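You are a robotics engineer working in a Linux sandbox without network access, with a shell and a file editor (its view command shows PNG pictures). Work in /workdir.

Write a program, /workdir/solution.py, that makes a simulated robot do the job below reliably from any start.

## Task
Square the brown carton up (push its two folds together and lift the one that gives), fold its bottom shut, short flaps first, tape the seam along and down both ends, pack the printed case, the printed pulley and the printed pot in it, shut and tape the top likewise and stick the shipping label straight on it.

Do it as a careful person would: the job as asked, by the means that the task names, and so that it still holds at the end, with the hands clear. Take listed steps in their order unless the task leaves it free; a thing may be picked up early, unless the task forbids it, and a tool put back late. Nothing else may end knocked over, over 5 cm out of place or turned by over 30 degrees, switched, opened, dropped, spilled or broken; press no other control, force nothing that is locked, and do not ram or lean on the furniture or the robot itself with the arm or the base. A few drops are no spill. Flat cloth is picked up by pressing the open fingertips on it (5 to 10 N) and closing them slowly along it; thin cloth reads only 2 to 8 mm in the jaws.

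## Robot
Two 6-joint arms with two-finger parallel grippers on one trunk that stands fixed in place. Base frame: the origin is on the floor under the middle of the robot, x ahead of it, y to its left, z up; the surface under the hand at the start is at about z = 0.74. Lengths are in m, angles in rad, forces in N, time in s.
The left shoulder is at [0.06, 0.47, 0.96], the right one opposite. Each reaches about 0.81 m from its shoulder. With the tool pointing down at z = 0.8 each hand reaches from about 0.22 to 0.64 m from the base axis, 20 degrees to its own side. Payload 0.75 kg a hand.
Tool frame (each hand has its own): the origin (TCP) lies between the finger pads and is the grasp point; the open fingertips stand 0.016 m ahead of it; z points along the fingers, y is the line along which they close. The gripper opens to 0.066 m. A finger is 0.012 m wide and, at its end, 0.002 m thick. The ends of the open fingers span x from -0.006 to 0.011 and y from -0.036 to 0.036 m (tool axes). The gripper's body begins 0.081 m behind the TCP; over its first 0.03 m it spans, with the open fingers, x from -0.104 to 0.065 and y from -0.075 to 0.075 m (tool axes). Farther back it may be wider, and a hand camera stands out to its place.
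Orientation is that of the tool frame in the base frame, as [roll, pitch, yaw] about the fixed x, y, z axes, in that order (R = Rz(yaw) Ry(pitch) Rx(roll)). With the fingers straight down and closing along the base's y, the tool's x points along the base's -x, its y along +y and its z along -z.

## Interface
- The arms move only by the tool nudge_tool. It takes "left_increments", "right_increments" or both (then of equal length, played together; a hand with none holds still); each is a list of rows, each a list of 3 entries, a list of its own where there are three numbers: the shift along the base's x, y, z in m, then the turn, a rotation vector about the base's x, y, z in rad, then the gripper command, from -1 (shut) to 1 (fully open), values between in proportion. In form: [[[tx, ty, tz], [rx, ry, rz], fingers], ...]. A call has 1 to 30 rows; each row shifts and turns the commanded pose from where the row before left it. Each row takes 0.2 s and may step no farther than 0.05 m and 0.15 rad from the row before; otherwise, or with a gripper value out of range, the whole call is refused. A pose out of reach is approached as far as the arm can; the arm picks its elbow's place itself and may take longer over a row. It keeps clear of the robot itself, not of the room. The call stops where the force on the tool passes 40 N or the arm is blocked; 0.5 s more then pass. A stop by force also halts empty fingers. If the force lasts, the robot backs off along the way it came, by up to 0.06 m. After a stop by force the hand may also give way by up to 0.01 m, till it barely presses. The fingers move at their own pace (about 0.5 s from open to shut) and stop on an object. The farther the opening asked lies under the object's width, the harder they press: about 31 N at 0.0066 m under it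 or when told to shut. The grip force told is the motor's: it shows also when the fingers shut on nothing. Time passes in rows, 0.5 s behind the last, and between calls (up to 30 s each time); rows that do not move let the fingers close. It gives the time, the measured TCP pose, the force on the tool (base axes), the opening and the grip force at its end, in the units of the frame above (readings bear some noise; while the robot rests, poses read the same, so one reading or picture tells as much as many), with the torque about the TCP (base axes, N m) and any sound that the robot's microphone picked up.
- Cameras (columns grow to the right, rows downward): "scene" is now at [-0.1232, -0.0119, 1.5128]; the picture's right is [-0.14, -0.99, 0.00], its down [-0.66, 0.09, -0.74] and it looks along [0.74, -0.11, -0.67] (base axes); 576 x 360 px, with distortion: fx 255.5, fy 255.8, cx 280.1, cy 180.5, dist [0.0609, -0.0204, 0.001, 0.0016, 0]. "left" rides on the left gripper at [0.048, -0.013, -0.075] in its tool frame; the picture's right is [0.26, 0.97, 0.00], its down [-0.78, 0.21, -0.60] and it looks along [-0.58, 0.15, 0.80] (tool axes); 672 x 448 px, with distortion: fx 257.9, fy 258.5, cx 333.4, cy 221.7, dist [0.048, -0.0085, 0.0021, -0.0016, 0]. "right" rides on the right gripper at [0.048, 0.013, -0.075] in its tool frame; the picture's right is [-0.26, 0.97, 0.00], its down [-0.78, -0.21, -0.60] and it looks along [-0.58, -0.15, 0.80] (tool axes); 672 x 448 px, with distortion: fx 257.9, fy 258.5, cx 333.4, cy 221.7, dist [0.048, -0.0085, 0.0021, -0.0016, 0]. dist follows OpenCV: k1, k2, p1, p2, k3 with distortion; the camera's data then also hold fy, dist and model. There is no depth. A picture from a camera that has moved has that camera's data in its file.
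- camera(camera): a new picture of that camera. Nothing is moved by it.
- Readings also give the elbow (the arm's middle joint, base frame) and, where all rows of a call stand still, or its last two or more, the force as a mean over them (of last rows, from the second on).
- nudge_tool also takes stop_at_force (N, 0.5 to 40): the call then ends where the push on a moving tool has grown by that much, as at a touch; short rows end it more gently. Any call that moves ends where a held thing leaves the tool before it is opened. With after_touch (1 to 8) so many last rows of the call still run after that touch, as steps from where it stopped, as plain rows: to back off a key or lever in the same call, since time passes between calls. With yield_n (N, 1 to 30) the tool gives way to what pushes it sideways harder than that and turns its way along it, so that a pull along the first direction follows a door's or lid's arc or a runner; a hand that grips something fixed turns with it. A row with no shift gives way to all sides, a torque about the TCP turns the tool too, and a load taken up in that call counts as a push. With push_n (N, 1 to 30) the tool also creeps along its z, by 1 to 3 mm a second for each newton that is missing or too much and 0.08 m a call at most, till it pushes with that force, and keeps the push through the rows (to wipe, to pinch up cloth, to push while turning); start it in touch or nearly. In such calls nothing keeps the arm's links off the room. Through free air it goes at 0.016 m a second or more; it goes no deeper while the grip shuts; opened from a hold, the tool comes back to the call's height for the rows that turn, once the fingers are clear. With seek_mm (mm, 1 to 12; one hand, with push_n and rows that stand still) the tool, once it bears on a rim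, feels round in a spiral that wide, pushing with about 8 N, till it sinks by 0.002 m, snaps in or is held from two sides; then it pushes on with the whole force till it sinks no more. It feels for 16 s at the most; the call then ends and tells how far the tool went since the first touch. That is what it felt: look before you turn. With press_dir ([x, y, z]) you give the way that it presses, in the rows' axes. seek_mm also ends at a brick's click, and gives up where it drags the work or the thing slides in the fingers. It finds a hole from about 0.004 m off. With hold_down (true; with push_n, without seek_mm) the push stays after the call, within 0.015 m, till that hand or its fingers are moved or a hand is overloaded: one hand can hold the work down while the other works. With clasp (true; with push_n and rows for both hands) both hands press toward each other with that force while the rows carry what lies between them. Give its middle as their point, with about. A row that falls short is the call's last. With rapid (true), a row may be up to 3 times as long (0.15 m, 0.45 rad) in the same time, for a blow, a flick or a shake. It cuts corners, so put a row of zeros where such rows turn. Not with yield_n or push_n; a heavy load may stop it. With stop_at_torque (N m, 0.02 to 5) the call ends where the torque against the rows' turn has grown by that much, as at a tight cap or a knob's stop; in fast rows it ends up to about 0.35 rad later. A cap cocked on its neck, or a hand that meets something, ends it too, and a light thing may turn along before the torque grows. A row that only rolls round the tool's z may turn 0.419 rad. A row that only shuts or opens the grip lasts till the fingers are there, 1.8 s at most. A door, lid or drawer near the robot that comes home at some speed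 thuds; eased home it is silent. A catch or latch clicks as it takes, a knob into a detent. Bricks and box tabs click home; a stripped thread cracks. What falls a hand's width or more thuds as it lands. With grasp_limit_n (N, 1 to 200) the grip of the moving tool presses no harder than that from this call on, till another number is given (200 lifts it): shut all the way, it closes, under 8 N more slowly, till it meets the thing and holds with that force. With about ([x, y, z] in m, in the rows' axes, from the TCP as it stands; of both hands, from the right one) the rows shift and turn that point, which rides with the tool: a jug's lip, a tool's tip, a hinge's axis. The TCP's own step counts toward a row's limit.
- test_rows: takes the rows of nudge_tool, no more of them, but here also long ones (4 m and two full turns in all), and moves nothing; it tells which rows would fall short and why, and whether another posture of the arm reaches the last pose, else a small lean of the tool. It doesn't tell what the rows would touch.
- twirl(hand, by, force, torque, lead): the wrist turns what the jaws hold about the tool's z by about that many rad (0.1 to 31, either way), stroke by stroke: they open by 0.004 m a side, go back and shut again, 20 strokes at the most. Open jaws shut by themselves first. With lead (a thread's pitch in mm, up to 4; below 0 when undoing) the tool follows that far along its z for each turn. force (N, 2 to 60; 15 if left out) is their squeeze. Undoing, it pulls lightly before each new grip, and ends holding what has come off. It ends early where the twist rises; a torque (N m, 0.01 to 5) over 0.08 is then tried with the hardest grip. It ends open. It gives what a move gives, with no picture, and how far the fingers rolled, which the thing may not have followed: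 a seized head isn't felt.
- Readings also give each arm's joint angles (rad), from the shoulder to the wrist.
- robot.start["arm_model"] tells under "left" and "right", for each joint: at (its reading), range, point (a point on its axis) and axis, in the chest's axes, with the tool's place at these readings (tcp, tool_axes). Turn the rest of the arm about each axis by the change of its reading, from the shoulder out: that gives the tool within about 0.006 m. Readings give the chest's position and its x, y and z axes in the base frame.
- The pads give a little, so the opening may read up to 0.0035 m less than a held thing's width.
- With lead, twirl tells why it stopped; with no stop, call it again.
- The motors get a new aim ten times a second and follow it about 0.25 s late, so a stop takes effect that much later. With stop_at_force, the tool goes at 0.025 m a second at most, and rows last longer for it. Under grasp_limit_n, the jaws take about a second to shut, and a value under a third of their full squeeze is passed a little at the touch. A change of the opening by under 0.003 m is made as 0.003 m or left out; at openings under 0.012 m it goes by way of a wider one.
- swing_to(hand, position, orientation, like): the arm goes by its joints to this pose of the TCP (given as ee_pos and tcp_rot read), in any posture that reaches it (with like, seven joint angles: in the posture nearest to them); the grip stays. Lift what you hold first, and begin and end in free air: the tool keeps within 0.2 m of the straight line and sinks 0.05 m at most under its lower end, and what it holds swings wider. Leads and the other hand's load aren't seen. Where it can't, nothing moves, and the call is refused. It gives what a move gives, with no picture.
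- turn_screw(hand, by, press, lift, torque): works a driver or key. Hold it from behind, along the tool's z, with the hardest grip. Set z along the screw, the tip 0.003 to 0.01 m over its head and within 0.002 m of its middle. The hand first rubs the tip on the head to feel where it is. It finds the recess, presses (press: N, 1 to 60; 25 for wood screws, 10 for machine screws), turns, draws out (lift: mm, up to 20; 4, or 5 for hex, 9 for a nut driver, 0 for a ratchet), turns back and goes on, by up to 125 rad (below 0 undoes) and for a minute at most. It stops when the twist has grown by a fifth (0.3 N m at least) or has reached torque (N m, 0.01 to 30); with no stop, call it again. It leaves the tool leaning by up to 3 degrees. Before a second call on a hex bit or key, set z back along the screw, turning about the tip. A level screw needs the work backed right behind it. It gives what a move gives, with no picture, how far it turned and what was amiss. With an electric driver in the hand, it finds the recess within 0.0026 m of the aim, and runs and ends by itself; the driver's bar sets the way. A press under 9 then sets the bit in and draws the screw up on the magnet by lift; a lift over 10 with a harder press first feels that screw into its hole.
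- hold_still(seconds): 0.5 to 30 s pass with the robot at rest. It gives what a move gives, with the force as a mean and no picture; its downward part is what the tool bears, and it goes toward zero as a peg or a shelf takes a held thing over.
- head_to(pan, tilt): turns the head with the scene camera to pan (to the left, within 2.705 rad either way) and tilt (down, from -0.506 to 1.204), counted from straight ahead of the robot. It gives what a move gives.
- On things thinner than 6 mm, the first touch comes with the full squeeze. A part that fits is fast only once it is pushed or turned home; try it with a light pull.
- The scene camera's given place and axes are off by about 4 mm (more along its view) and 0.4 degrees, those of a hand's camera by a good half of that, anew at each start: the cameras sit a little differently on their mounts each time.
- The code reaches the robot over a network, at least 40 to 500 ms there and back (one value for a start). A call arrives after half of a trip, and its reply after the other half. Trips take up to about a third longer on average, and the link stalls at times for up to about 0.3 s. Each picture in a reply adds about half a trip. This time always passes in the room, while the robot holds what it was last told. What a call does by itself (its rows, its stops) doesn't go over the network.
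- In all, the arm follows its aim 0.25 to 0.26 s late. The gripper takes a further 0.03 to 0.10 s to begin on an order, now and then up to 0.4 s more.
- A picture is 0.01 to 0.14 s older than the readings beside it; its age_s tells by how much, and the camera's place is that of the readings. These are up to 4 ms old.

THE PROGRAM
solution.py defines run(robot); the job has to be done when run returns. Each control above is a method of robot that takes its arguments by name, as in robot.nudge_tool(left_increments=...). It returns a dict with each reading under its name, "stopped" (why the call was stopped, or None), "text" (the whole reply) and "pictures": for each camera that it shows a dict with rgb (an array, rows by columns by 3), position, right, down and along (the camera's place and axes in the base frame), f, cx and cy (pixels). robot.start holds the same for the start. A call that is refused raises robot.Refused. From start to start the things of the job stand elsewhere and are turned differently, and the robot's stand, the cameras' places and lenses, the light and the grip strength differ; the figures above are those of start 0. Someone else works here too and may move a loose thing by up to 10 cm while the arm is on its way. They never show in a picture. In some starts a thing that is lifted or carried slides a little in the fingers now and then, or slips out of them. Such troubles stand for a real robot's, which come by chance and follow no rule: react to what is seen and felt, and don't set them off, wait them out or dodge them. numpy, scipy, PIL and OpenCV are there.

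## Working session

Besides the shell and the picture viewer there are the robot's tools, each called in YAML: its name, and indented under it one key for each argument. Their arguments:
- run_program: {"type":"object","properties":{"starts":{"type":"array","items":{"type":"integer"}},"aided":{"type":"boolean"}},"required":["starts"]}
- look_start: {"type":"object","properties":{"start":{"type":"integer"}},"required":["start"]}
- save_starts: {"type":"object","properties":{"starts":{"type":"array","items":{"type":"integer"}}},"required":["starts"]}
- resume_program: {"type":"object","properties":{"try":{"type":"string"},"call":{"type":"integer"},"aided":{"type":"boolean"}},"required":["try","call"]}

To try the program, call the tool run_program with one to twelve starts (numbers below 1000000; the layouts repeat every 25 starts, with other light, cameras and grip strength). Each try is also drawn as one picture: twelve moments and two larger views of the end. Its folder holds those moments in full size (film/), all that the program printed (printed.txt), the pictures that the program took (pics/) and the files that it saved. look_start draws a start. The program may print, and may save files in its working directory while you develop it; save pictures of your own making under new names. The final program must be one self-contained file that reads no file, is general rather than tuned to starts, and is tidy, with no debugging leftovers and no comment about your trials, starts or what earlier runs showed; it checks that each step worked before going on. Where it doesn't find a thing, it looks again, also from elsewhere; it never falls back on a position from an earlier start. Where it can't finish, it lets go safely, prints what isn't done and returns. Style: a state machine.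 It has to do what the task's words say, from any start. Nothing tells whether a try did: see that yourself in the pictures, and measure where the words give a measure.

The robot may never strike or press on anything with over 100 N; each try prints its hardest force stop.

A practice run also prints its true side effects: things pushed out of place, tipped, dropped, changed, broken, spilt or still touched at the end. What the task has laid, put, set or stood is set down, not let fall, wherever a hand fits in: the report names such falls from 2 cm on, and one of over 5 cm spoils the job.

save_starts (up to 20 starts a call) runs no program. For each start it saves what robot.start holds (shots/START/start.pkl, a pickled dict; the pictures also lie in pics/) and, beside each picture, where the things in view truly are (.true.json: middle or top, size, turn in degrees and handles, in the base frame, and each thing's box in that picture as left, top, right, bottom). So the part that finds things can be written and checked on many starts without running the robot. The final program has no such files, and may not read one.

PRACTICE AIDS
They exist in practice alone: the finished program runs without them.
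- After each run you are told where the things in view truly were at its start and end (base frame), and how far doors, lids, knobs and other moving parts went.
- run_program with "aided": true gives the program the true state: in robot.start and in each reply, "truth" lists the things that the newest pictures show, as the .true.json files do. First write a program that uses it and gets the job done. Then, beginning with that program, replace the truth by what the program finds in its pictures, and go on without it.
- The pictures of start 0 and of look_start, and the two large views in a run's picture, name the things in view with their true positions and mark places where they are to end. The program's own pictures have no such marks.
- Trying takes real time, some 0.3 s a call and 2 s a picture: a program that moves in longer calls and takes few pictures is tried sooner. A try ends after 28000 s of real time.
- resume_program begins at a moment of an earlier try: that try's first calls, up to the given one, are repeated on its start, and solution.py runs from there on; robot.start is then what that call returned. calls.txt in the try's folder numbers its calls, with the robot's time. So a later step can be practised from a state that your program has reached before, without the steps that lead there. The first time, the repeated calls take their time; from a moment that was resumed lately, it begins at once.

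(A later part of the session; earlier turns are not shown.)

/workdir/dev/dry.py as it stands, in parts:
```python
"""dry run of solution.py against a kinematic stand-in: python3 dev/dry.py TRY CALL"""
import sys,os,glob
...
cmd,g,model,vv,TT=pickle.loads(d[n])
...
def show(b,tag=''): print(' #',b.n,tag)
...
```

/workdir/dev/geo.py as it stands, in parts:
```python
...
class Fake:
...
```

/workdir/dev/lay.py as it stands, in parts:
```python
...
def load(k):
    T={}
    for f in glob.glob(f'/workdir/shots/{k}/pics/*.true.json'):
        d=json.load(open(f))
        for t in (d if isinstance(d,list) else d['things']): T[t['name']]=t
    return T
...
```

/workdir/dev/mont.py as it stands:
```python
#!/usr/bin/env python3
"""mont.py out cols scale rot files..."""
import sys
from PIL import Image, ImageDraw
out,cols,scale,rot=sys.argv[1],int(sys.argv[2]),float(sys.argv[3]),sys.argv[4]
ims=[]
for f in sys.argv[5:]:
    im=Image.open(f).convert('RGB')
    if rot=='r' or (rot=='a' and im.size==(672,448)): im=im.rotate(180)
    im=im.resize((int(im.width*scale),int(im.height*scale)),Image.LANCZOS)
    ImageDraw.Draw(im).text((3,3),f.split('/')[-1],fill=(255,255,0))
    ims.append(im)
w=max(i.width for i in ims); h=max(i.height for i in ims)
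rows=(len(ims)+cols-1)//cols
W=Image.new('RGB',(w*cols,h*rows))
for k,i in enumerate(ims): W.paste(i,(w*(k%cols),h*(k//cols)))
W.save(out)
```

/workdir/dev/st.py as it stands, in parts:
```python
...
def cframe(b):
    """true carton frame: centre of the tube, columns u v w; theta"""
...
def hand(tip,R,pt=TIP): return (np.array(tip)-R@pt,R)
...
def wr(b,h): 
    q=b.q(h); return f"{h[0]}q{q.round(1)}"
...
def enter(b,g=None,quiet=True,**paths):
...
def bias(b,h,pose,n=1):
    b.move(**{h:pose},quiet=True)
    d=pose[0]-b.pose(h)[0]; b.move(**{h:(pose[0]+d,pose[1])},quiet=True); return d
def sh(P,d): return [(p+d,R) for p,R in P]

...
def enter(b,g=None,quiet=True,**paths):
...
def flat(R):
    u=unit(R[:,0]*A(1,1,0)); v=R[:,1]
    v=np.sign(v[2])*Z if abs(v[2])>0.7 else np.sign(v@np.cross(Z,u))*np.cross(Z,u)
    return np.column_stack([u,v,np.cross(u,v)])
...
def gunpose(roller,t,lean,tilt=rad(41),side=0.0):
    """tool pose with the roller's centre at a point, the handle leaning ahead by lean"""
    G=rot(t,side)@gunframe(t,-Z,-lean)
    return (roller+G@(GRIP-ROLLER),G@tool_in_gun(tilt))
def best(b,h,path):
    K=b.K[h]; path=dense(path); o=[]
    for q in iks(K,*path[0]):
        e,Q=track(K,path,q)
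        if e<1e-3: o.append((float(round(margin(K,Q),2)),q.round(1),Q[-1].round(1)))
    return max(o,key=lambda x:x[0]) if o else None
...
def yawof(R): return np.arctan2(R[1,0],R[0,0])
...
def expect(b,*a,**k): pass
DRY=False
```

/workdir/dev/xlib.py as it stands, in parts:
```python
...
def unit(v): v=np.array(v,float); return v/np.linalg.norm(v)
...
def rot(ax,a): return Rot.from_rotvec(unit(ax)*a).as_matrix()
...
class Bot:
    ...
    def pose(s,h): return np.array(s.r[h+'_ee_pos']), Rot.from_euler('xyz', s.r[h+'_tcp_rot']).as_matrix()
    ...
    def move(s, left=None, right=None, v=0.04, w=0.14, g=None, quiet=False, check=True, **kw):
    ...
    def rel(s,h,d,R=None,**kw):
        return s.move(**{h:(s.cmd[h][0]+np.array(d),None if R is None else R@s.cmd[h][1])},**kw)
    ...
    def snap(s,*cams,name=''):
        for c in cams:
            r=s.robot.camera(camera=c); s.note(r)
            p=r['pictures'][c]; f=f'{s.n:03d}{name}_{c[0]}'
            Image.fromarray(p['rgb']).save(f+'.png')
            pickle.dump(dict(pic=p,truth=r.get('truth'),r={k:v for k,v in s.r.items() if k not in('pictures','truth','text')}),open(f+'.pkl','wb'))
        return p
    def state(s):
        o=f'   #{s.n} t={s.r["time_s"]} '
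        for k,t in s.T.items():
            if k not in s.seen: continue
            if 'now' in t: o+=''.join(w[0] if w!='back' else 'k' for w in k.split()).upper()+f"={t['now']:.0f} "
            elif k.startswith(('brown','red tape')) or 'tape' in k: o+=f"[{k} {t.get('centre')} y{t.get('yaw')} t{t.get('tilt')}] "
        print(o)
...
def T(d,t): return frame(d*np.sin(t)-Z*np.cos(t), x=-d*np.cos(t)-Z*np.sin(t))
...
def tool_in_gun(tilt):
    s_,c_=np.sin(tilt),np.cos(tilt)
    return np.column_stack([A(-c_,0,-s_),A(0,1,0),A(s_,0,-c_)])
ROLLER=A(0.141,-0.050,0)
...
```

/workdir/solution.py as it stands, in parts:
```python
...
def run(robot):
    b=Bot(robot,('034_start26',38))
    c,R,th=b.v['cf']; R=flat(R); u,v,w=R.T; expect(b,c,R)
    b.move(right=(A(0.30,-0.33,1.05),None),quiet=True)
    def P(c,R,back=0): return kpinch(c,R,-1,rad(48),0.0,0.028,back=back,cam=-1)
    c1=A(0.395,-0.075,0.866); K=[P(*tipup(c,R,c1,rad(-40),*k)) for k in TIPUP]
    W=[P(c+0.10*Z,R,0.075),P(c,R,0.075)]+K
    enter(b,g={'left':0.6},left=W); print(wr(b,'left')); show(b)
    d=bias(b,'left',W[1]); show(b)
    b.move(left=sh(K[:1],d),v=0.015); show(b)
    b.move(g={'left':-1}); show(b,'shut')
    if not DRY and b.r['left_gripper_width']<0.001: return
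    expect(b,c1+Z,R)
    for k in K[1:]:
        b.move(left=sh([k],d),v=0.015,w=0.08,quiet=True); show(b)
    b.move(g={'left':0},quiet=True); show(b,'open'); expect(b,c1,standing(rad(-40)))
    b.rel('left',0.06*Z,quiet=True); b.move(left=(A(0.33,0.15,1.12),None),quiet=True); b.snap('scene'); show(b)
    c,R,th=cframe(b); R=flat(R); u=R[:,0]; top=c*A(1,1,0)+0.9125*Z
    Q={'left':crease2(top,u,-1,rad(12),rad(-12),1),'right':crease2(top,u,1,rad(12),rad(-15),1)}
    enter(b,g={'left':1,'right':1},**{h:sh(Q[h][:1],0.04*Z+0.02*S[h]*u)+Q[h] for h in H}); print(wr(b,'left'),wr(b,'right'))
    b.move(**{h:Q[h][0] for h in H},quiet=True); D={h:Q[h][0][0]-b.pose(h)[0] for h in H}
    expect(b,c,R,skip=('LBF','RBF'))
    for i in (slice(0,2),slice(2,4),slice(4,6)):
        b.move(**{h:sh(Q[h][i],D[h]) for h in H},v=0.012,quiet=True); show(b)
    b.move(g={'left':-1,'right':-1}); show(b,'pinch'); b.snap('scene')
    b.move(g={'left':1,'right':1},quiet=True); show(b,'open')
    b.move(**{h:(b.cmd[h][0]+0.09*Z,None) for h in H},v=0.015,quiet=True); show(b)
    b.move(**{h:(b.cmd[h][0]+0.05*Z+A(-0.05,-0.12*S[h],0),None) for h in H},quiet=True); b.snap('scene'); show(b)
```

resume_program:
  try: "runs/034_start26"
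  call: 38
  aided: true

```text
start 26: the program ran to its end; ended at 72 s after 7 calls; force stops 0; side effects: none; picture: runs/039_start26/film.png
truly, at the start (base frame, m): brown carton middle [0.452, -0.015, 0.742], turned -88.0 degrees; printed case middle [0.542, 0.395, 0.763], turned -153.0 degrees; brown carton inside top [0.407, -0.016, 0.818], turned -88.0 degrees; printed pulley middle [0.576, 0.306, 0.764], turned -159.0 degrees; printed pot middle [0.609, 0.218, 0.769], turned -159.0 degrees; shipping label middle [0.654, -0.294, 0.815], turned -97.0 degrees; brown carton front bottom flap middle [0.363, -0.018, 0.742], turned to 0.0 degrees (shut 90.0, open 0.0); brown carton left bottom flap middle [0.366, 0.017, 0.748], turned to 0.0 degrees (shut 90.0, open 0.0); brown carton back bottom flap middle [0.368, -0.168, 0.751], turned to 0.0 degrees (shut 90.0, open 0.0); brown carton left wall middle [0.451, 0.02, 0.748], turned to 2.0 degrees (shut 90.0, open 0.0); brown carton back wall middle [0.457, -0.165, 0.751], turned to 178.0 degrees (shut 90.0, open 0.0); brown carton left top flap middle [0.535, 0.023, 0.748], turned to 0.0 degrees (shut 90.0, open 0.0); brown carton front top flap middle [0.541, -0.012, 0.742], turned to 0.0 degrees (shut 90.0, open 0.0); brown carton back top flap middle [0.546, -0.162, 0.751], turned to 0.0 degrees (shut 90.0, open 0.0); parts board middle [0.576, 0.306, 0.744], turned -159.0 degrees
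truly, at the end (base frame, m): brown carton middle [0.492, -0.046, 0.742], turned -91.0 degrees; printed case middle [0.542, 0.395, 0.763], turned -153.0 degrees; printed pulley middle [0.576, 0.306, 0.764], turned -159.0 degrees; printed pot middle [0.609, 0.218, 0.769], turned -159.0 degrees; shipping label middle [0.654, -0.294, 0.815], turned -97.0 degrees; brown carton back bottom flap middle [0.403, -0.118, 0.87], turned to 10.6 degrees (shut 90.0, open 0.0); brown carton left bottom flap middle [0.408, 0.03, 0.81], turned to -0.0 degrees (shut 90.0, open 0.0); brown carton front bottom flap middle [0.403, -0.045, 0.743], turned to 1.2 degrees (shut 90.0, open 0.0); brown carton back wall middle [0.491, -0.119, 0.877], turned to 119.1 degrees (shut 90.0, open 0.0); brown carton left wall middle [0.493, 0.029, 0.81], turned to 60.9 degrees (shut 90.0, open 0.0); brown carton right bottom flap middle [0.406, -0.194, 0.807], turned to -2.7 degrees (shut 90.0, open 0.0); brown carton right wall middle [0.49, -0.194, 0.808], turned to 60.9 degrees (shut 90.0, open 0.0); brown carton back top flap middle [0.58, -0.12, 0.877], turned to 0.0 degrees (shut 90.0, open 0.0); brown carton left top flap middle [0.578, 0.028, 0.81], turned to 0.0 degrees (shut 90.0, open 0.0); brown carton right top flap middle [0.575, -0.195, 0.808], turned to -0.0 degrees (shut 90.0, open 0.0); red tape gun middle [0.487, -0.476, 0.769], turned -1.0 degrees
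truly, parts that move: brown carton front bottom flap turns from 90 (shut) to 0 (open) degrees: 0 at the start, 0 to 5.1 on the way, 1.2 at the end; brown carton left bottom flap turns from 90 (shut) to 0 (open) degrees: 0 at the start, 0 to 0 on the way, -0 at the end; brown carton back bottom flap turns from 90 (shut) to 0 (open) degrees: 0 at the start, 0 to 27.2 on the way, 10.6 at the end; brown carton left wall turns from 90 (shut) to 0 (open) degrees: 2 at the start, 2 to 90.4 on the way, 60.9 at the end; brown carton back wall turns from 90 (shut) to 0 (open) degrees: 178 at the start, 89.6 to 178 on the way, 119.1 at the end; brown carton left top flap turns from 90 (shut) to 0 (open) degrees: 0 at the start, 0 to 0 on the way, 0 at the end; brown carton front top flap turns from 90 (shut) to 0 (open) degrees: 0 at the start, 0 to 0 on the way, 0 at the end; brown carton back top flap turns from 90 (shut) to 0 (open) degrees: 0 at the start, 0 to 0 on the way, 0 at the end
#40 swing l e[ 1. -0. -2.] a[1. 0. 0.] q[ 1.31  0.32  2.14  0.7  -1.    1.14] 
lq[ 1.3  0.3  2.1  0.7 -1.   1.1]
 #41  th=85 c=[ 0.449 -0.049  0.819] u=[ 0.14 -0.99 -0.  ] v=[0.99 0.14 0.  ] B:-0/0/1/0 T:0/-0/?/0 [ 1 -2  4] [6 3 2]
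 #43  th=84 c=[ 0.442 -0.051  0.823] u=[ 0.14 -0.99 -0.  ] v=[0.99 0.14 0.09] B:-0/-0/5/27 T:0/-0/?/0 [-4  4 10] [6 3 0]
#44 l [ 0.35  -0.041  0.89 ] e[-3.  2. -3.] a[ 0.  0. -0.] F[-4.  7.  6.] w0.0526 0.2
 #44  th=58 c=[ 0.488 -0.085  0.808] u=[-0.01 -1.    0.  ] v=[ 1.   -0.01  0.  ] B:-0/-8/1/19 T:0/-0/?/0 [-4  7  6] [6 3 1]
#45 l [ 0.353 -0.041  0.885] e[-1.  3. -8.] a[ 1.  0. -0.] F[-2.  5.  3.] w0.0 25.1
 #45 shut th=61 c=[ 0.492 -0.082  0.81 ] u=[-0.01 -1.   -0.  ] v=[ 1.   -0.01  0.  ] B:-0/-3/1/11 T:0/-0/?/0 [-2  5  3] [6 2 1]
```

```bash
cd /workdir; ls runs/039_start26/film; cat runs/039_start26/calls.txt | tail -8 | cut -c1-150; python3 dev/mont.py /tmp/m.png 2 1.3 0 runs/039_start26/film/0[4579]*
```

```text
00_61s.png
01_61s.png
02_61s.png
03_61s.png
04_61s.png
05_66s.png
06_66s.png
07_72s.png
08_72s.png
09_72s.png
10_72s.png
11_72s.png
38 60.6 s camera
39 62.8 s nudge_tool
40 66.0 s swing_to
41 67.0 s nudge_tool
42 68.2 s nudge_tool
43 69.0 s nudge_tool
44 70.8 s nudge_tool
45 71.9 s nudge_tool
```

View /tmp/m.png

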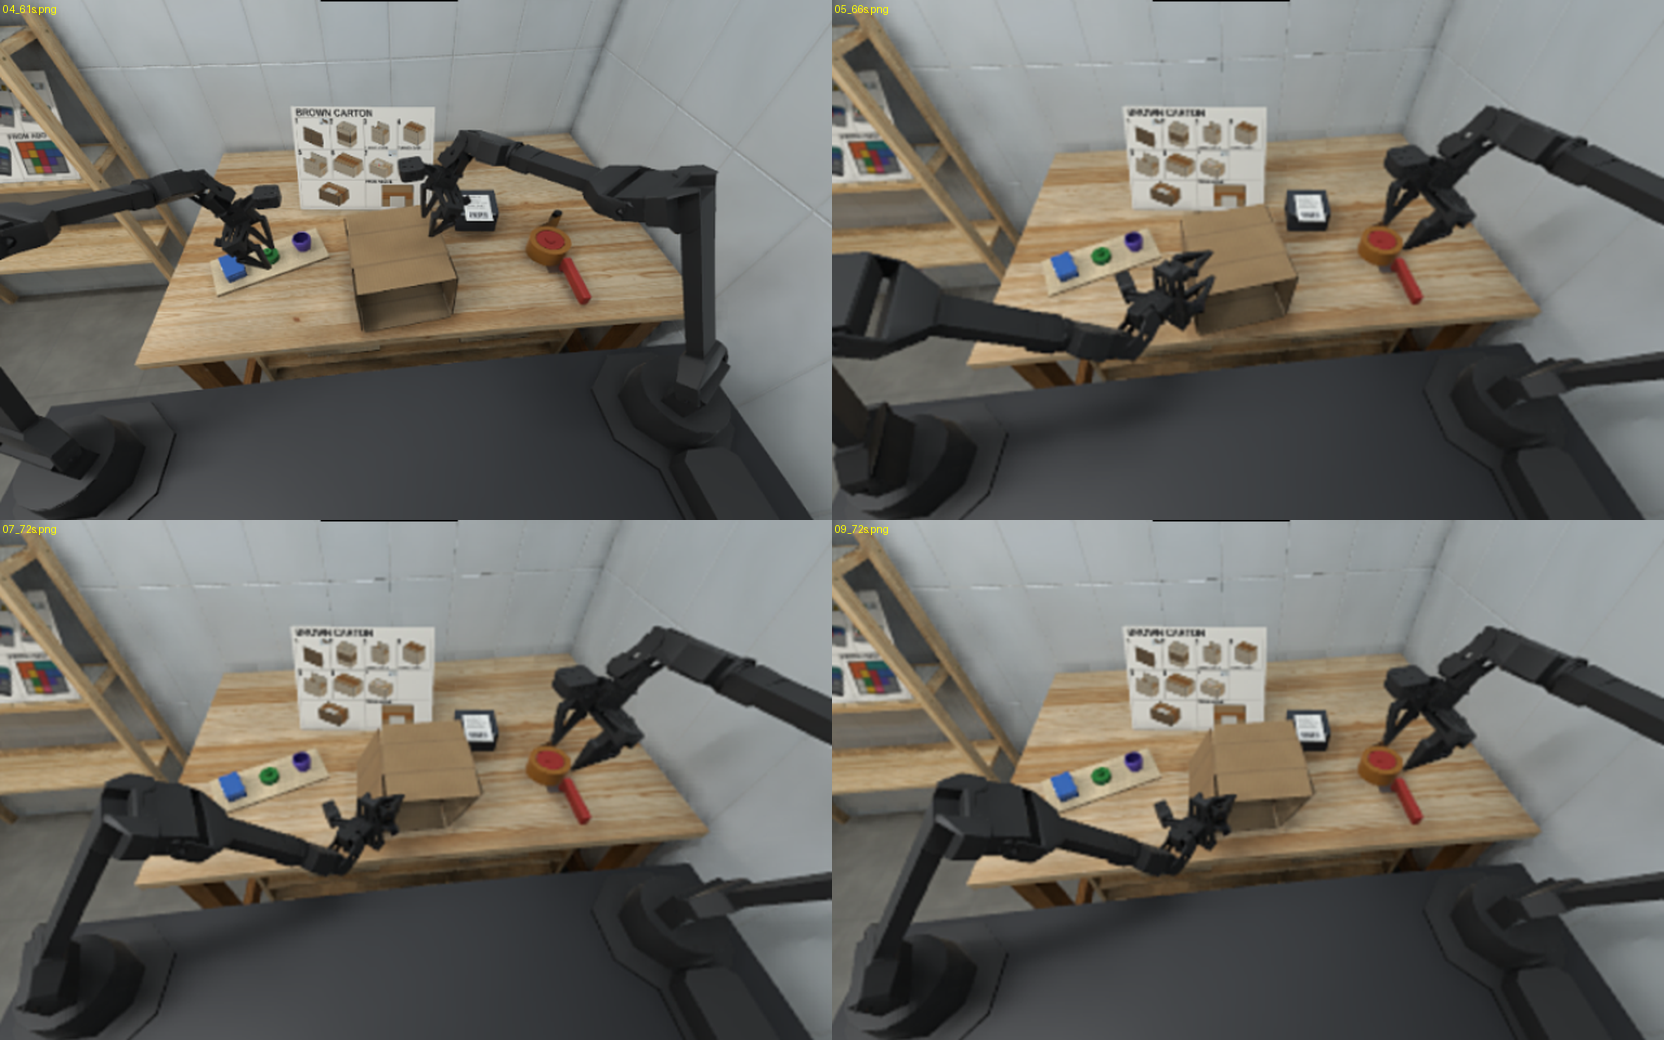

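```bash
cd /workdir; python3 - <<'E'
s=open('solution.py').read()
s=s.replace("b.move(right=(A(0.30,-0.33,1.05),None),quiet=True)","b.move(right=(A(0.30,-0.33,1.05),None),left=(A(0.32,0.25,1.08),None),quiet=True)")
s=s.replace("W=[P(c+0.10*Z,R,0.075),P(c,R,0.075)]+K","W=[P(c+0.17*Z,R,0.10),P(c+0.06*Z,R,0.10),P(c+0.005*Z,R,0.09)]+K")
s=s.replace("b.move(left=sh(K[:1],d),v=0.015); show(b)","b.move(left=sh(W[2:3],d),v=0.01); show(b)\n    b.move(left=sh(K[:1],d),v=0.015); show(b)")
s=s.replace("rad(48)","rad(50)")
open('solution.py','w').write(s)
E
OMP_NUM_THREADS=1 python3 dev/dry.py 034_start26 38 | grep -A1 -E 'near|pick|!!' | head -12
```

```text
      near: l.rail|plat:6
#44 l [0.287 0.02  0.901] e[-0.  0.  0.] a[-0.  0. -0.] F[0. 0. 0.] w0.05280000000000001 0
--
      near: l.rail|KBF:11
#45 l [ 0.352 -0.043  0.895] e[-0.  0. -0.] a[-0.  0. -0.] F[0. 0. 0.] w0.05280000000000001 0
--
      near: l.f+|KBF:-1 l.t+|KBF:-1 l.f-|KBF:-1 l.t-|KBF:-1 l.rail|KBF:11
#46 l [ 0.352 -0.043  0.895] e[-0.  0. -0.] a[-0.  0. -0.] F[0. 0. 0.] w0.0 0
--
      near: l.f+|KBF:11 l.t+|KBF:11
 # 54 
--
```

resume_program:
  try: "runs/034_start26"
  call: 38
  aided: true

```text
start 26: the program ran to its end; ended at 112 s after 30 calls; force stops 0; side effects: none; picture: runs/040_start26/film.png
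truly, at the start (base frame, m): brown carton middle [0.452, -0.015, 0.742], turned -88.0 degrees; printed case middle [0.542, 0.395, 0.763], turned -153.0 degrees; brown carton inside top [0.407, -0.016, 0.818], turned -88.0 degrees; printed pulley middle [0.576, 0.306, 0.764], turned -159.0 degrees; printed pot middle [0.609, 0.218, 0.769], turned -159.0 degrees; shipping label middle [0.654, -0.294, 0.815], turned -97.0 degrees; brown carton front bottom flap middle [0.363, -0.018, 0.742], turned to 0.0 degrees (shut 90.0, open 0.0); brown carton left bottom flap middle [0.366, 0.017, 0.748], turned to 0.0 degrees (shut 90.0, open 0.0); brown carton back bottom flap middle [0.368, -0.168, 0.751], turned to 0.0 degrees (shut 90.0, open 0.0); brown carton left wall middle [0.451, 0.02, 0.748], turned to 2.0 degrees (shut 90.0, open 0.0); brown carton back wall middle [0.457, -0.165, 0.751], turned to 178.0 degrees (shut 90.0, open 0.0); brown carton left top flap middle [0.535, 0.023, 0.748], turned to 0.0 degrees (shut 90.0, open 0.0); brown carton front top flap middle [0.541, -0.012, 0.742], turned to 0.0 degrees (shut 90.0, open 0.0); brown carton back top flap middle [0.546, -0.162, 0.751], turned to 0.0 degrees (shut 90.0, open 0.0); parts board middle [0.576, 0.306, 0.744], turned -159.0 degrees
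truly, at the end (base frame, m): brown carton middle [0.35, -0.146, 0.866], turned -39.0 degrees; printed case middle [0.542, 0.395, 0.763], turned -153.0 degrees; brown carton inside top [0.399, -0.086, 0.911], turned -39.0 degrees; printed pulley middle [0.576, 0.306, 0.764], turned -159.0 degrees; printed pot middle [0.609, 0.218, 0.769], turned -159.0 degrees; shipping label middle [0.654, -0.294, 0.815], turned -97.0 degrees; brown carton left bottom flap middle [0.341, -0.038, 0.912], turned to 92.4 degrees (shut 90.0, open 0.0); brown carton front bottom flap middle [0.351, -0.145, 0.955], turned to 1.3 degrees (shut 90.0, open 0.0); brown carton left wall middle [0.311, -0.014, 0.866], turned to 91.2 degrees (shut 90.0, open 0.0); brown carton right bottom flap middle [0.454, -0.133, 0.911], turned to 93.4 degrees (shut 90.0, open 0.0); brown carton right wall middle [0.484, -0.156, 0.866], turned to 91.2 degrees (shut 90.0, open 0.0); brown carton back bottom flap middle [0.446, -0.024, 0.955], turned to -1.4 degrees (shut 90.0, open 0.0); brown carton back wall middle [0.445, -0.025, 0.866], turned to 88.8 degrees (shut 90.0, open 0.0); brown carton left top flap middle [0.311, -0.014, 0.782], turned to 0.0 degrees (shut 90.0, open 0.0); brown carton right top flap middle [0.484, -0.156, 0.782], turned to -0.0 degrees (shut 90.0, open 0.0); brown carton front top flap middle [0.351, -0.145, 0.778], turned to 1.3 degrees (shut 90.0, open 0.0)
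truly, parts that move: brown carton front bottom flap turns from 90 (shut) to 0 (open) degrees: 0 at the start, -2.3 to 1.3 on the way, 1.3 at the end; brown carton left bottom flap turns from 90 (shut) to 0 (open) degrees: 0 at the start, -0.2 to 172 on the way, 92.4 at the end; brown carton back bottom flap turns from 90 (shut) to 0 (open) degrees: 0 at the start, -2.2 to 1.4 on the way, -1.4 at the end; brown carton left wall turns from 90 (shut) to 0 (open) degrees: 2 at the start, 2 to 91.4 on the way, 91.2 at the end; brown carton back wall turns from 90 (shut) to 0 (open) degrees: 178 at the start, 88.6 to 178 on the way, 88.8 at the end; brown carton left top flap turns from 90 (shut) to 0 (open) degrees: 0 at the start, 0 to 0 on the way, 0 at the end; brown carton front top flap turns from 90 (shut) to 0 (open) degrees: 0 at the start, 0 to 1.8 on the way, 1.3 at the end; brown carton back top flap turns from 90 (shut) to 0 (open) degrees: 0 at the start, 0 to 0.6 on the way, 0.6 at the end
 0.  ] B:-0/0/1/0 T:0/-0/?/0 [-3  6  6] [ 6  2 -1]
#45 l [ 0.347 -0.041  0.889] e[-4.  1. -8.] a[1. 1. 0.] F[-4.  7.  5.] w0.0529 0.1
 #45  th=87 c=[ 0.454 -0.046  0.819] u=[ 0.09 -1.   -0.  ] v=[1.   0.09 0.  ] B:-0/0/1/0 T:0/-0/?/0 [-4  7  5] [4 1 0]
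#46 l [ 0.348 -0.045  0.9  ] e[-2. -3.  3.] a[ 0. -1. -0.] F[-1.  2. 10.] w0.0031 32.2
 #46 shut th=85 c=[ 0.455 -0.049  0.819] u=[ 0.07 -1.   -0.  ] v=[1.   0.07 0.01] B:0/0/1/1 T:0/-0/?/0 [-1  2 10] [6 2 1]
 #47  th=86 c=[ 0.448 -0.046  0.83 ] u=[ 0.07 -1.   -0.03] v=[ 0.99  0.07 -0.08] B:0/0/1/-0 T:0/-0/?/0 [ 3 -9 -8] [4 3 0]
 #48  th=86 c=[ 0.431 -0.063  0.88 ] u=[ 0.31 -0.95 -0.01] v=[ 0.79  0.27 -0.55] B:0/0/1/-1 T:0/-0/?/0 [ 0  0 -8] [ 3  1 -1]
 #49  th=86 c=[ 0.42  -0.08   0.912] u=[ 0.57 -0.82  0.05] v=[ 0.41  0.23 -0.88] B:0/0/1/-1 T:0/-0/?/0 [-5 10 -3] [3 1 1]
 #50  th=86 c=[ 0.411 -0.085  0.876] u=[ 0.78 -0.62  0.01] v=[-0.01 -0.03 -1.  ] B:0/0/1/-2 T:0/-0/?/0 [  7 -12  -2] [4 1 1]
 #51  th=86 c=[ 0.413 -0.087  0.872] u=[ 0.78 -0.62  0.01] v=[-0.02 -0.05 -1.  ] B:-0/0/1/-2 T:0/-0/?/0 [ 5 -7 10] [4 1 0]
 #52 open th=86 c=[ 0.413 -0.087  0.872] u=[ 0.79 -0.62  0.01] v=[-0.02 -0.05 -1.  ] B:-0/0/1/-1 T:0/-0/?/0 [ 4 -8 11] [ 4  1 -1]
 #55  th=86 c=[ 0.409 -0.092  0.866] u=[ 0.77 -0.64  0.  ] v=[-0. -0. -1.] B:-0/0/1/-2 T:0/-0/1/? [ 4 -8  2] [3 1 0]
#56 swing l e[ 0.  2. -7.] a[1. 0. 0.] q[ 1.27  0.39  1.21 -0.28  1.5  -0.95] 
lq[ 1.3  0.4  1.2 -0.3  1.5 -1. ] rq[0.3 0.7 0.6 0.3 1.7 2.7]
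 #60  th=86 c=[ 0.409 -0.092  0.866] u=[ 0.77 -0.64  0.  ] v=[-0. -0. -1.] B:7/5/1/-2 T:0/-0/1/? [-6 16 -2] [18  7  2]
 #61  th=86 c=[ 0.409 -0.094  0.866] u=[ 0.76 -0.65  0.  ] v=[-0. -0. -1.] B:56/55/-2/-2 T:0/-0/2/? [-8 13  6] [14  6  7]
 #62  th=87 c=[ 0.41  -0.093  0.866] u=[ 0.76 -0.65  0.  ] v=[-0. -0. -1.] B:137/101/-1/-2 T:0/-0/0/? [ 3 -6  7] [-1  3  7]
#63 l [ 0.317 -0.026  0.887] e[-2.  1. -6.] a[ 1.  0. -0.] F[ 1. -3.  6.] w0.0084 32.0
#63 r [ 0.489 -0.17   0.913] e[ 4. -3. 14.] a[-0.  1.  2.] F[5. 1. 7.] w0.0053 32.4
 #63 pinch th=91 c=[ 0.405 -0.092  0.866] u=[ 0.77 -0.64  0.  ] v=[ 0.  0. -1.] B:172/172/1/-1 T:0/-0/?/1 [ 1 -3  6] [5 1 7]
 #65 open th=91 c=[ 0.403 -0.09   0.866] u=[ 0.77 -0.64  0.  ] v=[ 0.  0. -1.] B:136/115/1/-1 T:0/-0/?/1 [-2  5  2] [-2 -1  2]
 #66  th=91 c=[ 0.398 -0.085  0.866] u=[ 0.77 -0.63 -0.  ] v=[ 0.  0. -1.] B:92/93/1/-1 T:0/-0/?/1 [-4  8 -5] [ 1  0 -6]
 #68  th=91 c=[ 0.397 -0.085  0.866] u=[ 0.77 -0.63 -0.  ] v=[-0. -0. -1.] B:92/93/1/-1 T:0/-0/1/? [  3 -12   3] [10  4  2]
```

```bash
cd /workdir; cat runs/013_start1/solution.py; cut -c1-160 runs/013_start1/printed.txt | tail -12; python3 - <<'E'
import pickle
d=pickle.load(open('/workdir/runs/040_start26/state.pkl','rb')); T=pickle.loads(d[68])[4]
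for k,v in T.items():
    if 'flap' not in k and 'wall' not in k: print(v)
E
python3 dev/mont.py /tmp/m.png 2 1.3 0 runs/040_start26/06[48]_s.png
```

```text
exec(open('/workdir/dev/xlib.py').read())
def run(robot):
    b=Bot(robot); name='red tape gun'
    b.move(left=(A(0.3,0.3,1.05),DOWN),right=(A(0.33,-0.33,1.0),DOWN),quiet=True)
    b.head(-0.25,0.85); b.snap('right')
    def gs(): print('   gun',[b.T[name].get(k) for k in ('centre','yaw','tilt','handles','size')], name in b.seen)
    gs(); G=b.T[name]
    hp=A(*G['handles'][0]); a=rad(G['yaw']); d=A(np.cos(a),np.sin(a),0)
    b.v.update(hp=hp,d=d); b.save(); print('n',b.n)
    R=T(d,rad(0)); p=hp+d*0.035; p[2]=0.766
    z=R[:,2]
    b.move(right=(p-0.1*z,R))
    b.snap('right')
    b.settle(right=(p,R)); b.snap('right')
    b.move(g={'right':-1}); b.wait(0.5); gs()
    b.rel('right',0.03*Z,v=0.01); gs()
    b.rel('right',0.12*Z,v=0.02); gs(); b.snap('right','scene')
    b.wait(3); gs()
    G0=frame(Z,x=d)
    G1=frame(-unit(A(1,1,0)),x=-Z)
    R1=G1@G0.T@R
    b.move(right=(A(0.33,-0.15,1.05),R1)); gs(); b.snap('right','scene')
    b.wait(3); gs(); print(b.r['text'])
right_ee_pos: [0.3345, -0.1717, 1.0403]
right_tcp_rot: [2.438, -1.455, 1.56]
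right_ft_force: [-1.2, -2.9, -2.0]
right_mean force: [-1.02, -2.95, -1.98]
right_moment: [-0.18, 0.28, 0.04]
right_gripper_width: 0.0218
right_grasp_force: 20.8
right_joint angles: [0.801, -0.229, 0.0, 2.564, 3.058, 0.679, -0.014]
right_elbow: [0.053, -0.4769, 1.2661]
chest position: [0.0002, 0.0, 0.96]
chest axes: [[1.0, 0.0, -0.0001], [0.0, 1.0, 0.0], [0.0001, 0.0, 1.0]]
head pan, tilt: [-0.248, 0.852]
{'name': 'brown carton', 'centre': [0.35, -0.146, 0.866], 'size': [0.22, 0.101, 0.004], 'yaw': -39.0, 'tilt': 90, 'foot_top_z': [0.816, 0.917]}
{'name': 'printed case', 'centre': [0.542, 0.395, 0.763], 'size': [0.081, 0.053, 0.028], 'yaw': -153.0, 'tilt': 0, 'foot_top_z': [0.749, 0.777]}
{'name': 'brown carton inside', 'top': [0.399, -0.086, 0.911], 'size': [0.208, 0.138], 'yaw': -39.0}
{'name': 'printed pulley', 'centre': [0.576, 0.306, 0.764], 'size': [0.052, 0.052, 0.03], 'yaw': -159.0, 'tilt': 0, 'foot_top_z': [0.749, 0.779]}
{'name': 'printed pot', 'centre': [0.609, 0.218, 0.769], 'size': [0.054, 0.053, 0.04], 'yaw': -159.0, 'tilt': 0, 'foot_top_z': [0.749, 0.789]}
{'name': 'shipping label', 'centre': [0.654, -0.294, 0.815], 'size': [0.076, 0.114, 0.0], 'yaw': -97.0, 'tilt': 0, 'foot_top_z': [0.814, 0.816]}
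{'name': 'parts board', 'centre': [0.576, 0.306, 0.744], 'size': [0.13, 0.3, 0.009], 'yaw': -159.0, 'tilt': 0, 'foot_top_z': [0.74, 0.749]}
{'name': 'red tape gun', 'centre': [0.487, -0.476, 0.769], 'size': [0.307, 0.125, 0.058], 'yaw': -1.0, 'tilt': 0, 'foot_top_z': [0.74, 0.798], 'handles': [[0.393, -0.492, 0.769]]}
{'name': 'label feeder', 'centre': [0.68, -0.297, 0.777], 'size': [0.12, 0.118, 0.075], 'yaw': -97.0, 'tilt': 0, 'foot_top_z': [0.74, 0.815]}
```

View /tmp/m.png

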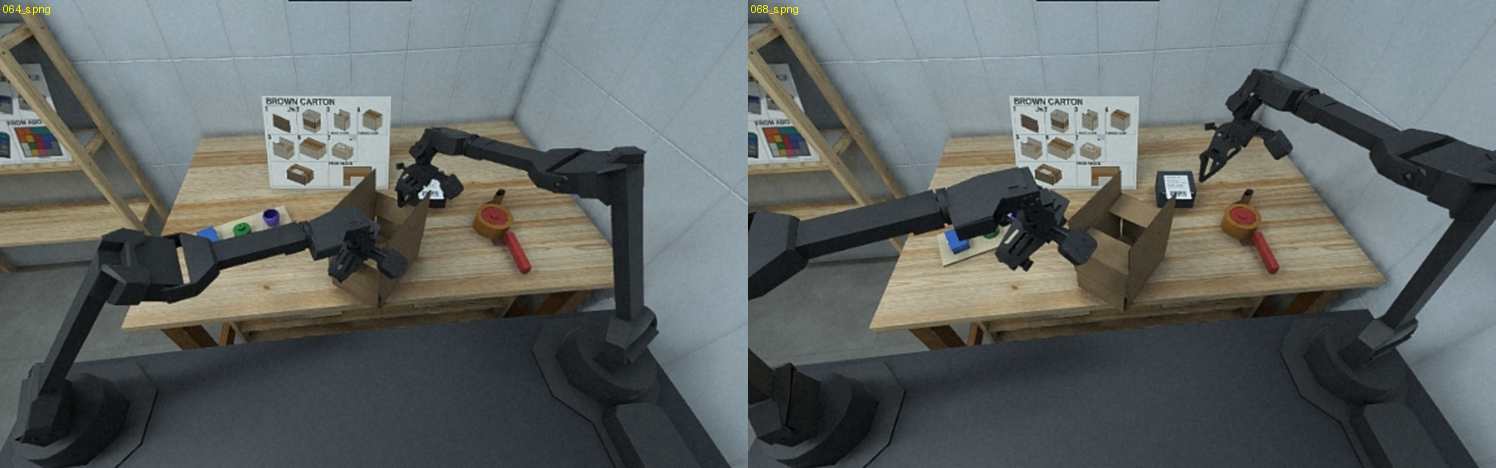

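```bash
cd /workdir; cat >> dev/st.py <<'E'
def gframe(b):
    G=b.T['red tape gun']; c=A(*G['centre']); d=A(*G['handles'][0])-c
    R0=b.pose('right')[1]@tool_in_gun(rad(41)).T
    R1=Rot.align_vectors([unit(d),0.01*R0[:,2]],[unit([-0.094,-0.016,0]),0.01*Z])[0].as_matrix()
    C=[rot(d,a)@R1 for a in rad(np.arange(-40,40,0.5))]
    k=np.argmin([abs(deg(np.arccos(R[2,2]))-G['tilt'])+0.03*abs(i*0.5-40) for i,R in enumerate(C)])
    return c,C[k]
def gshow(b,tag=''):
    if DRY: print(' #',b.n,tag); return
    c,Rc,th=cframe(b); o=f' #{b.n} {tag}'
    if 'red tape gun' in b.seen:
        g,G=gframe(b); t=-unit(Rc[:,0]*A(1,1,0))*b.v.get('dir',1); n=np.cross(Z,t); top=c+0.054*Z
        r=g+G@ROLLER-top; p,R=b.pose('right'); gi=G.T@R[:,2]
        o+=f" roller t,n,z={(1e3*A(r@t,r@n,r[2])).round(0)} lean={deg(np.arctan2(-G[:,0]@t,-G[2,0])):.0f} side={deg(np.arcsin(G[2,2])):.0f} yaw={deg(np.arcsin(G[:,2]@t)):.0f} tilt={deg(np.arctan2(gi[0],-gi[2])):.0f} grip={(1e3*G.T@(p-g)).round(0)}"
    fl='/'.join((f"{b.T[k]['now']:.0f}" if k in b.seen else '?') for k in [f"{s} {b.v.get('end','bottom')} flap" for s in('left','right','front','back')])
    F=' '.join(str(np.round(b.r[h+'_ft_force']).astype(int)) for h in H if h+'_ft_force' in b.r)
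    print(o,f'c={c.round(3)} y={deg(yawof(Rc)):.0f} {fl} {F}',[b.T[k] for k in b.seen if 'tape' in k and 'gun' not in k] or '')
    if 'red tape gun' in b.seen: return A(r@t,r@n,r[2])
LONG=[(-0.025,0.062),(0.0,0.06),(0.025,0.052),(0.043,0.035),(0.052,0.015),(0.053,-0.004)]
E
cat > solution.py <<'E'
exec(open('/workdir/dev/st.py').read())
def run(robot):
    b=Bot(robot,('040_start26',68))
    c,R,th=b.v['cf']; R=flat(R); u=R[:,0]; n=np.cross(Z,u); expect(b,c,R,(90,90,0,0))
    top=c*A(1,1,0)+0.9165*Z; sg={'left':1,'right':-1}
    Q={h:[hand(top+sg[h]*(0.075-d)*n+z*Z,T(-sg[h]*n,rad(45))) for d,z in LONG] for h in H}
    b.move(**{h:(b.cmd[h][0]+0.05*Z,None) for h in H},quiet=True)
    enter(b,g={'left':1,'right':1},**{h:sh(Q[h][:1],0.07*Z+0.03*sg[h]*n)+Q[h] for h in H}); print(wr(b,'left'),wr(b,'right'))
    b.move(**{h:sh(Q[h][:1],0.01*sg[h]*n) for h in H},quiet=True); D={h:b.cmd[h][0]-b.pose(h)[0] for h in H}
    expect(b,c,R,(90,90,90,90))
    for i in (slice(0,2),slice(2,4),slice(4,6)):
        b.move(**{h:sh(Q[h][i],D[h]) for h in H},v=0.012,quiet=True); show(b)
    b.move(**{h:sh(Q[h][4:1:-1],D[h]+0.01*Z) for h in H},v=0.012,quiet=True); show(b)
    b.move(**{h:(b.cmd[h][0]+0.07*Z+0.1*sg[h]*n,None) for h in H},quiet=True); b.snap('scene'); show(b)
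    c,R,th=cframe(b); R=flat(R); u=R[:,0]; top=c*A(1,1,0)+0.92*Z; expect(b,c,R,(90,90,45,45))
    G=b.T['red tape gun']; a=rad(G['yaw']); d=A(np.cos(a),np.sin(a),0); p=A(*G['handles'][0])+0.035*d; p[2]=0.766; Rg=T(d,rad(28))
    Rh=T(u,rad(35)); hold=[hand(top-0.085*u+z*Z,Rh) for z in (0.10,0.06,-0.015)]
    enter(b,left=hold,right=[(p+0.15*Z,Rg),(p,Rg)]); print(wr(b,'left'),wr(b,'right'))
    dl=bias(b,'left',hold[1]); expect(b,c,R,(90,90,90,90)); b.move(left=sh(hold[2:],dl),v=0.012); show(b,'held')
    dr=bias(b,'right',(p+0.045*Z,Rg)); b.move(right=(p+dr,Rg),v=0.012); b.move(g={'right':-1})
    b.rel('right',0.03*Z,v=0.01,quiet=True); b.rel('right',0.17*Z,v=0.02,quiet=True); b.snap('right'); gshow(b)
    t=-u; P=[gunpose(top+x*t+z*Z,t,rad(l)) for x,z,l in ((-0.17,0.0,10),(-0.15,-0.05,5),(-0.126,0.012,5),(0,0.012,20),(0.126,0.012,40),(0.126,-0.06,40))]
    print(best(b,'right',P))
    enter(b,right=P); print(wr(b,'right')); b.snap('scene','right','left'); gshow(b)
E
OMP_NUM_THREADS=1 python3 dev/dry.py 040_start26 68
```

```text
no IK left [0.4855 0.0221 1.0626]
```

```bash
cd /workdir; python3 - <<'E'
s=open('solution.py').read()
s=s.replace("Q={h:[hand(top+sg[h]*(0.075-d)*n+z*Z,T(-sg[h]*n,rad(45)))","RT={'left':T(unit(0.8*u-0.6*n),rad(40)),'right':T(n,rad(45))}\n    Q={h:[hand(top+sg[h]*(0.075-d)*n+z*Z,RT[h])")
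s=s.replace("enter(b,g={'left':1,'right':1},**{h:sh(Q[h][:1],0.07*Z+0.03*sg[h]*n)","enter(b,g={'left':-0.9,'right':1},**{h:sh(Q[h][:1],0.05*Z+0.02*sg[h]*n)")
s=s.replace("b.move(**{h:(b.cmd[h][0]+0.07*Z+0.1*sg[h]*n,None) for h in H},quiet=True)","b.move(left=(b.cmd['left'][0]+0.07*Z+0.05*n-0.12*u,None),right=(b.cmd['right'][0]+0.07*Z-0.1*n,None),g={'left':1},quiet=True)")
s=s.replace("b.move(**{h:(b.cmd[h][0]+0.05*Z,None) for h in H},quiet=True)","b.move(left=(b.cmd['left'][0]+0.1*n,None),right=(b.cmd['right'][0]-0.08*n,None),quiet=True)")
open('solution.py','w').write(s)
E
OMP_NUM_THREADS=1 python3 dev/dry.py 040_start26 68
```

```text
lq[ 0.7  0.5  1.   0.4  1.  -0.7] rq[ 0.8 -0.3  2.2  0.1  0.5 -0.1]
 # 73 
 # 74 
  !! IK right 0.0 elbow 2.05 wrist 0.14 [ 0.83  0.14  2.08  0.24  0.14 -0.28]
      near: l.t+|KBF:-2 l.t-|KBF:-2 r.t+|LBF:-2 r.t+|FBF:-2 r.t-|RBF:-2 r.t-|FBF:-2 l.f+|KBF:6 l.f-|LBF:11 l.f-|KBF:6 l.t-|LBF:11 r.f+|LBF:7 r.f+|FBF:3 r.f-|RBF:7 r.f-|FBF:3
 # 75 
      near: l.t+|KBF:-2 l.t-|KBF:-2 r.t+|LBF:2 r.t+|FBF:-2 r.t-|RBF:2 r.t-|FBF:-2
 # 76 
 # 77 
  pick right m=0.05 q=[-0.1 -0.1  2.3  0.1  0.5 -0.1]->[-0.1  0.4  2.4  2.9  0.1 -2.9]
lq[ 1.2  0.4  1.3 -0.3  1.   0.6] rq[-0.1 -0.1  2.3  0.1  0.5 -0.1]
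      near: l.t+|KBF:9 l.t-|FBF:9
      near: l.t+|KBF:9 l.t-|FBF:9
      near: l.t+|LBF:-2 l.t+|KBF:-2 l.t-|LBF:-2 l.t-|FBF:-2 l.f+|LW:9 l.f+|LBF:6 l.f+|KBF:6 l.t+|LW:5 l.f-|LW:9 l.f-|LBF:6 l.f-|FBF:6 l.t-|LW:5
#81 l [ 0.327 -0.027  0.92 ] e[0. 0. 0.] a[-0.  0. -0.] F[0. 0. 0.] w0.066 0
 # 81 held
  !! IK right 0.0 elbow 2.33 wrist 0.07 [-0.08  0.2   2.39  0.39  0.07 -0.44]
  !! IK right 0.0 elbow 2.39 wrist 0.07 [-0.08  0.2   2.39  0.39  0.07 -0.44]
  !! IK right 0.0 elbow 2.39 wrist 0.03 [-0.08  0.36  2.39  2.86  0.1  -2.92]
      near: r.t+|table:8 r.t-|table:8
#84 r [ 0.428 -0.493  0.766] e[-0.  0. -0.] a[-0. -0. -0.] F[0. 0. 0.] w0.066 0
  !! IK right 0.0 elbow 2.39 wrist 0.1 [-0.08  0.36  2.39  2.86  0.1  -2.92]
      near: r.t+|table:8 r.t-|table:8
#85 r [ 0.428 -0.493  0.766] e[-0.  0. -0.] a[-0. -0. -0.] F[0. 0. 0.] w0.0 0
  !! IK right 0.0 elbow 2.39 wrist 0.03 [-0.08  0.25  2.39  1.2   0.03 -1.25]
  !! IK right 0.0 elbow 2.19 wrist 0.09 [-0.08 -0.19  2.19  0.05  0.66 -0.09]
 # 87 
None
  pick right m=-1.17 q=[0.5 0.1 1.4 0.3 0.8 2.5]->[ 1.6  0.4  1.4 -1.1  1.1  3.1]
rq[0.5 0.1 1.4 0.3 0.8 2.5]
 # 88 
```

```bash
cd /workdir; cat > /tmp/t.py <<'E'
exec(open('/workdir/dev/st.py').read()); exec(open('/workdir/dev/geo.py').read())
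b=Fake(); K=b.K['right']
def path(c,t,top,l0,l1,l2,tilt):
    P=[(c-0.14*t+(top-0.05)*Z,l0),(c-0.126*t+(top+0.012)*Z,l0),(c+(top+0.012)*Z,l1),(c+0.126*t+(top+0.012)*Z,l2),(c+0.126*t+(top-0.06)*Z,l2)]
    return [gunpose(p,t,rad(l),tilt) for p,l in P]
for tilt in (41,15):
 for cy in (-0.085,):
  for a in (110,125,140,155,170):
    t=A(np.cos(rad(a)),np.sin(rad(a)),0)
    P=path(A(0.40,cy,0),t,0.92,0,20,42,rad(tilt))
    o=''
    for p,R in P:
        S_=[]
        for q4,q6 in ((0,2.5),(0,-2.5),(-1.5,-2.5),(1.5,2.5)):
            K.lim[[3,5]]=[-9,9]
            q,e=K.ik(p,R,A(0.7,0.2,1.6,q4,1,q6),60)
            if e<1e-4 and q[4]>0: break
        o+=f' [{q[2]:.1f} {(q[3]+np.pi)%(2*np.pi)-np.pi:.1f} {q[4]:.1f} {q[5]%(2*np.pi):.1f}]' if e<1e-4 else ' [-]'
    print(tilt,cy,a,o)
E
OMP_NUM_THREADS=1 python3 /tmp/t.py
```

```text
41 -0.085 110  [1.9 -0.3 0.5 3.6] [1.7 -0.3 0.8 3.6] [1.2 -0.8 1.3 3.9] [-] [-]
41 -0.085 125  [1.8 0.2 0.5 2.8] [1.6 0.1 0.7 3.0] [1.4 -0.7 1.0 3.7] [-] [0.7 -1.1 1.5 3.7]
41 -0.085 140  [1.5 0.6 0.7 2.4] [1.4 0.4 0.9 2.5] [1.5 -0.5 0.8 3.4] [1.2 -1.0 1.3 3.7] [1.4 -1.1 1.2 3.9]
41 -0.085 155  [1.2 0.7 1.0 2.1] [1.1 0.6 1.1 2.3] [1.6 -0.1 0.6 2.9] [1.6 -1.1 1.0 3.7] [1.8 -1.2 0.9 4.0]
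41 -0.085 170  [0.8 0.7 1.2 2.1] [0.5 0.7 1.4 2.2] [1.7 0.4 0.7 2.2] [2.0 -1.0 0.7 3.6] [2.2 -1.3 0.6 4.0]
15 -0.085 110  [2.2 -2.3 0.3 5.5] [2.1 -1.6 0.3 4.8] [1.6 -1.4 0.9 4.5] [0.3 -1.3 1.3 3.7] [0.7 -1.4 1.3 4.0]
15 -0.085 125  [2.1 2.5 0.3 0.6] [2.0 1.6 0.1 1.5] [1.8 -1.5 0.6 4.5] [1.2 -1.4 1.1 4.0] [1.3 -1.6 1.0 4.3]
15 -0.085 140  [1.9 1.8 0.5 1.1] [1.8 1.5 0.5 1.5] [1.9 -1.7 0.2 4.5] [1.7 -1.6 0.8 4.2] [1.8 -1.8 0.9 4.5]
15 -0.085 155  [1.6 1.5 0.8 1.3] [1.5 1.4 0.8 1.6] [2.0 1.7 0.2 1.0] [2.0 -1.9 0.6 4.4] [2.1 -2.2 0.7 4.8]
15 -0.085 170  [1.2 1.4 1.0 1.5] [1.1 1.3 1.1 1.7] [1.9 1.5 0.6 1.1] [2.3 -2.4 0.3 4.9] [2.4 -2.8 0.5 5.3]
```

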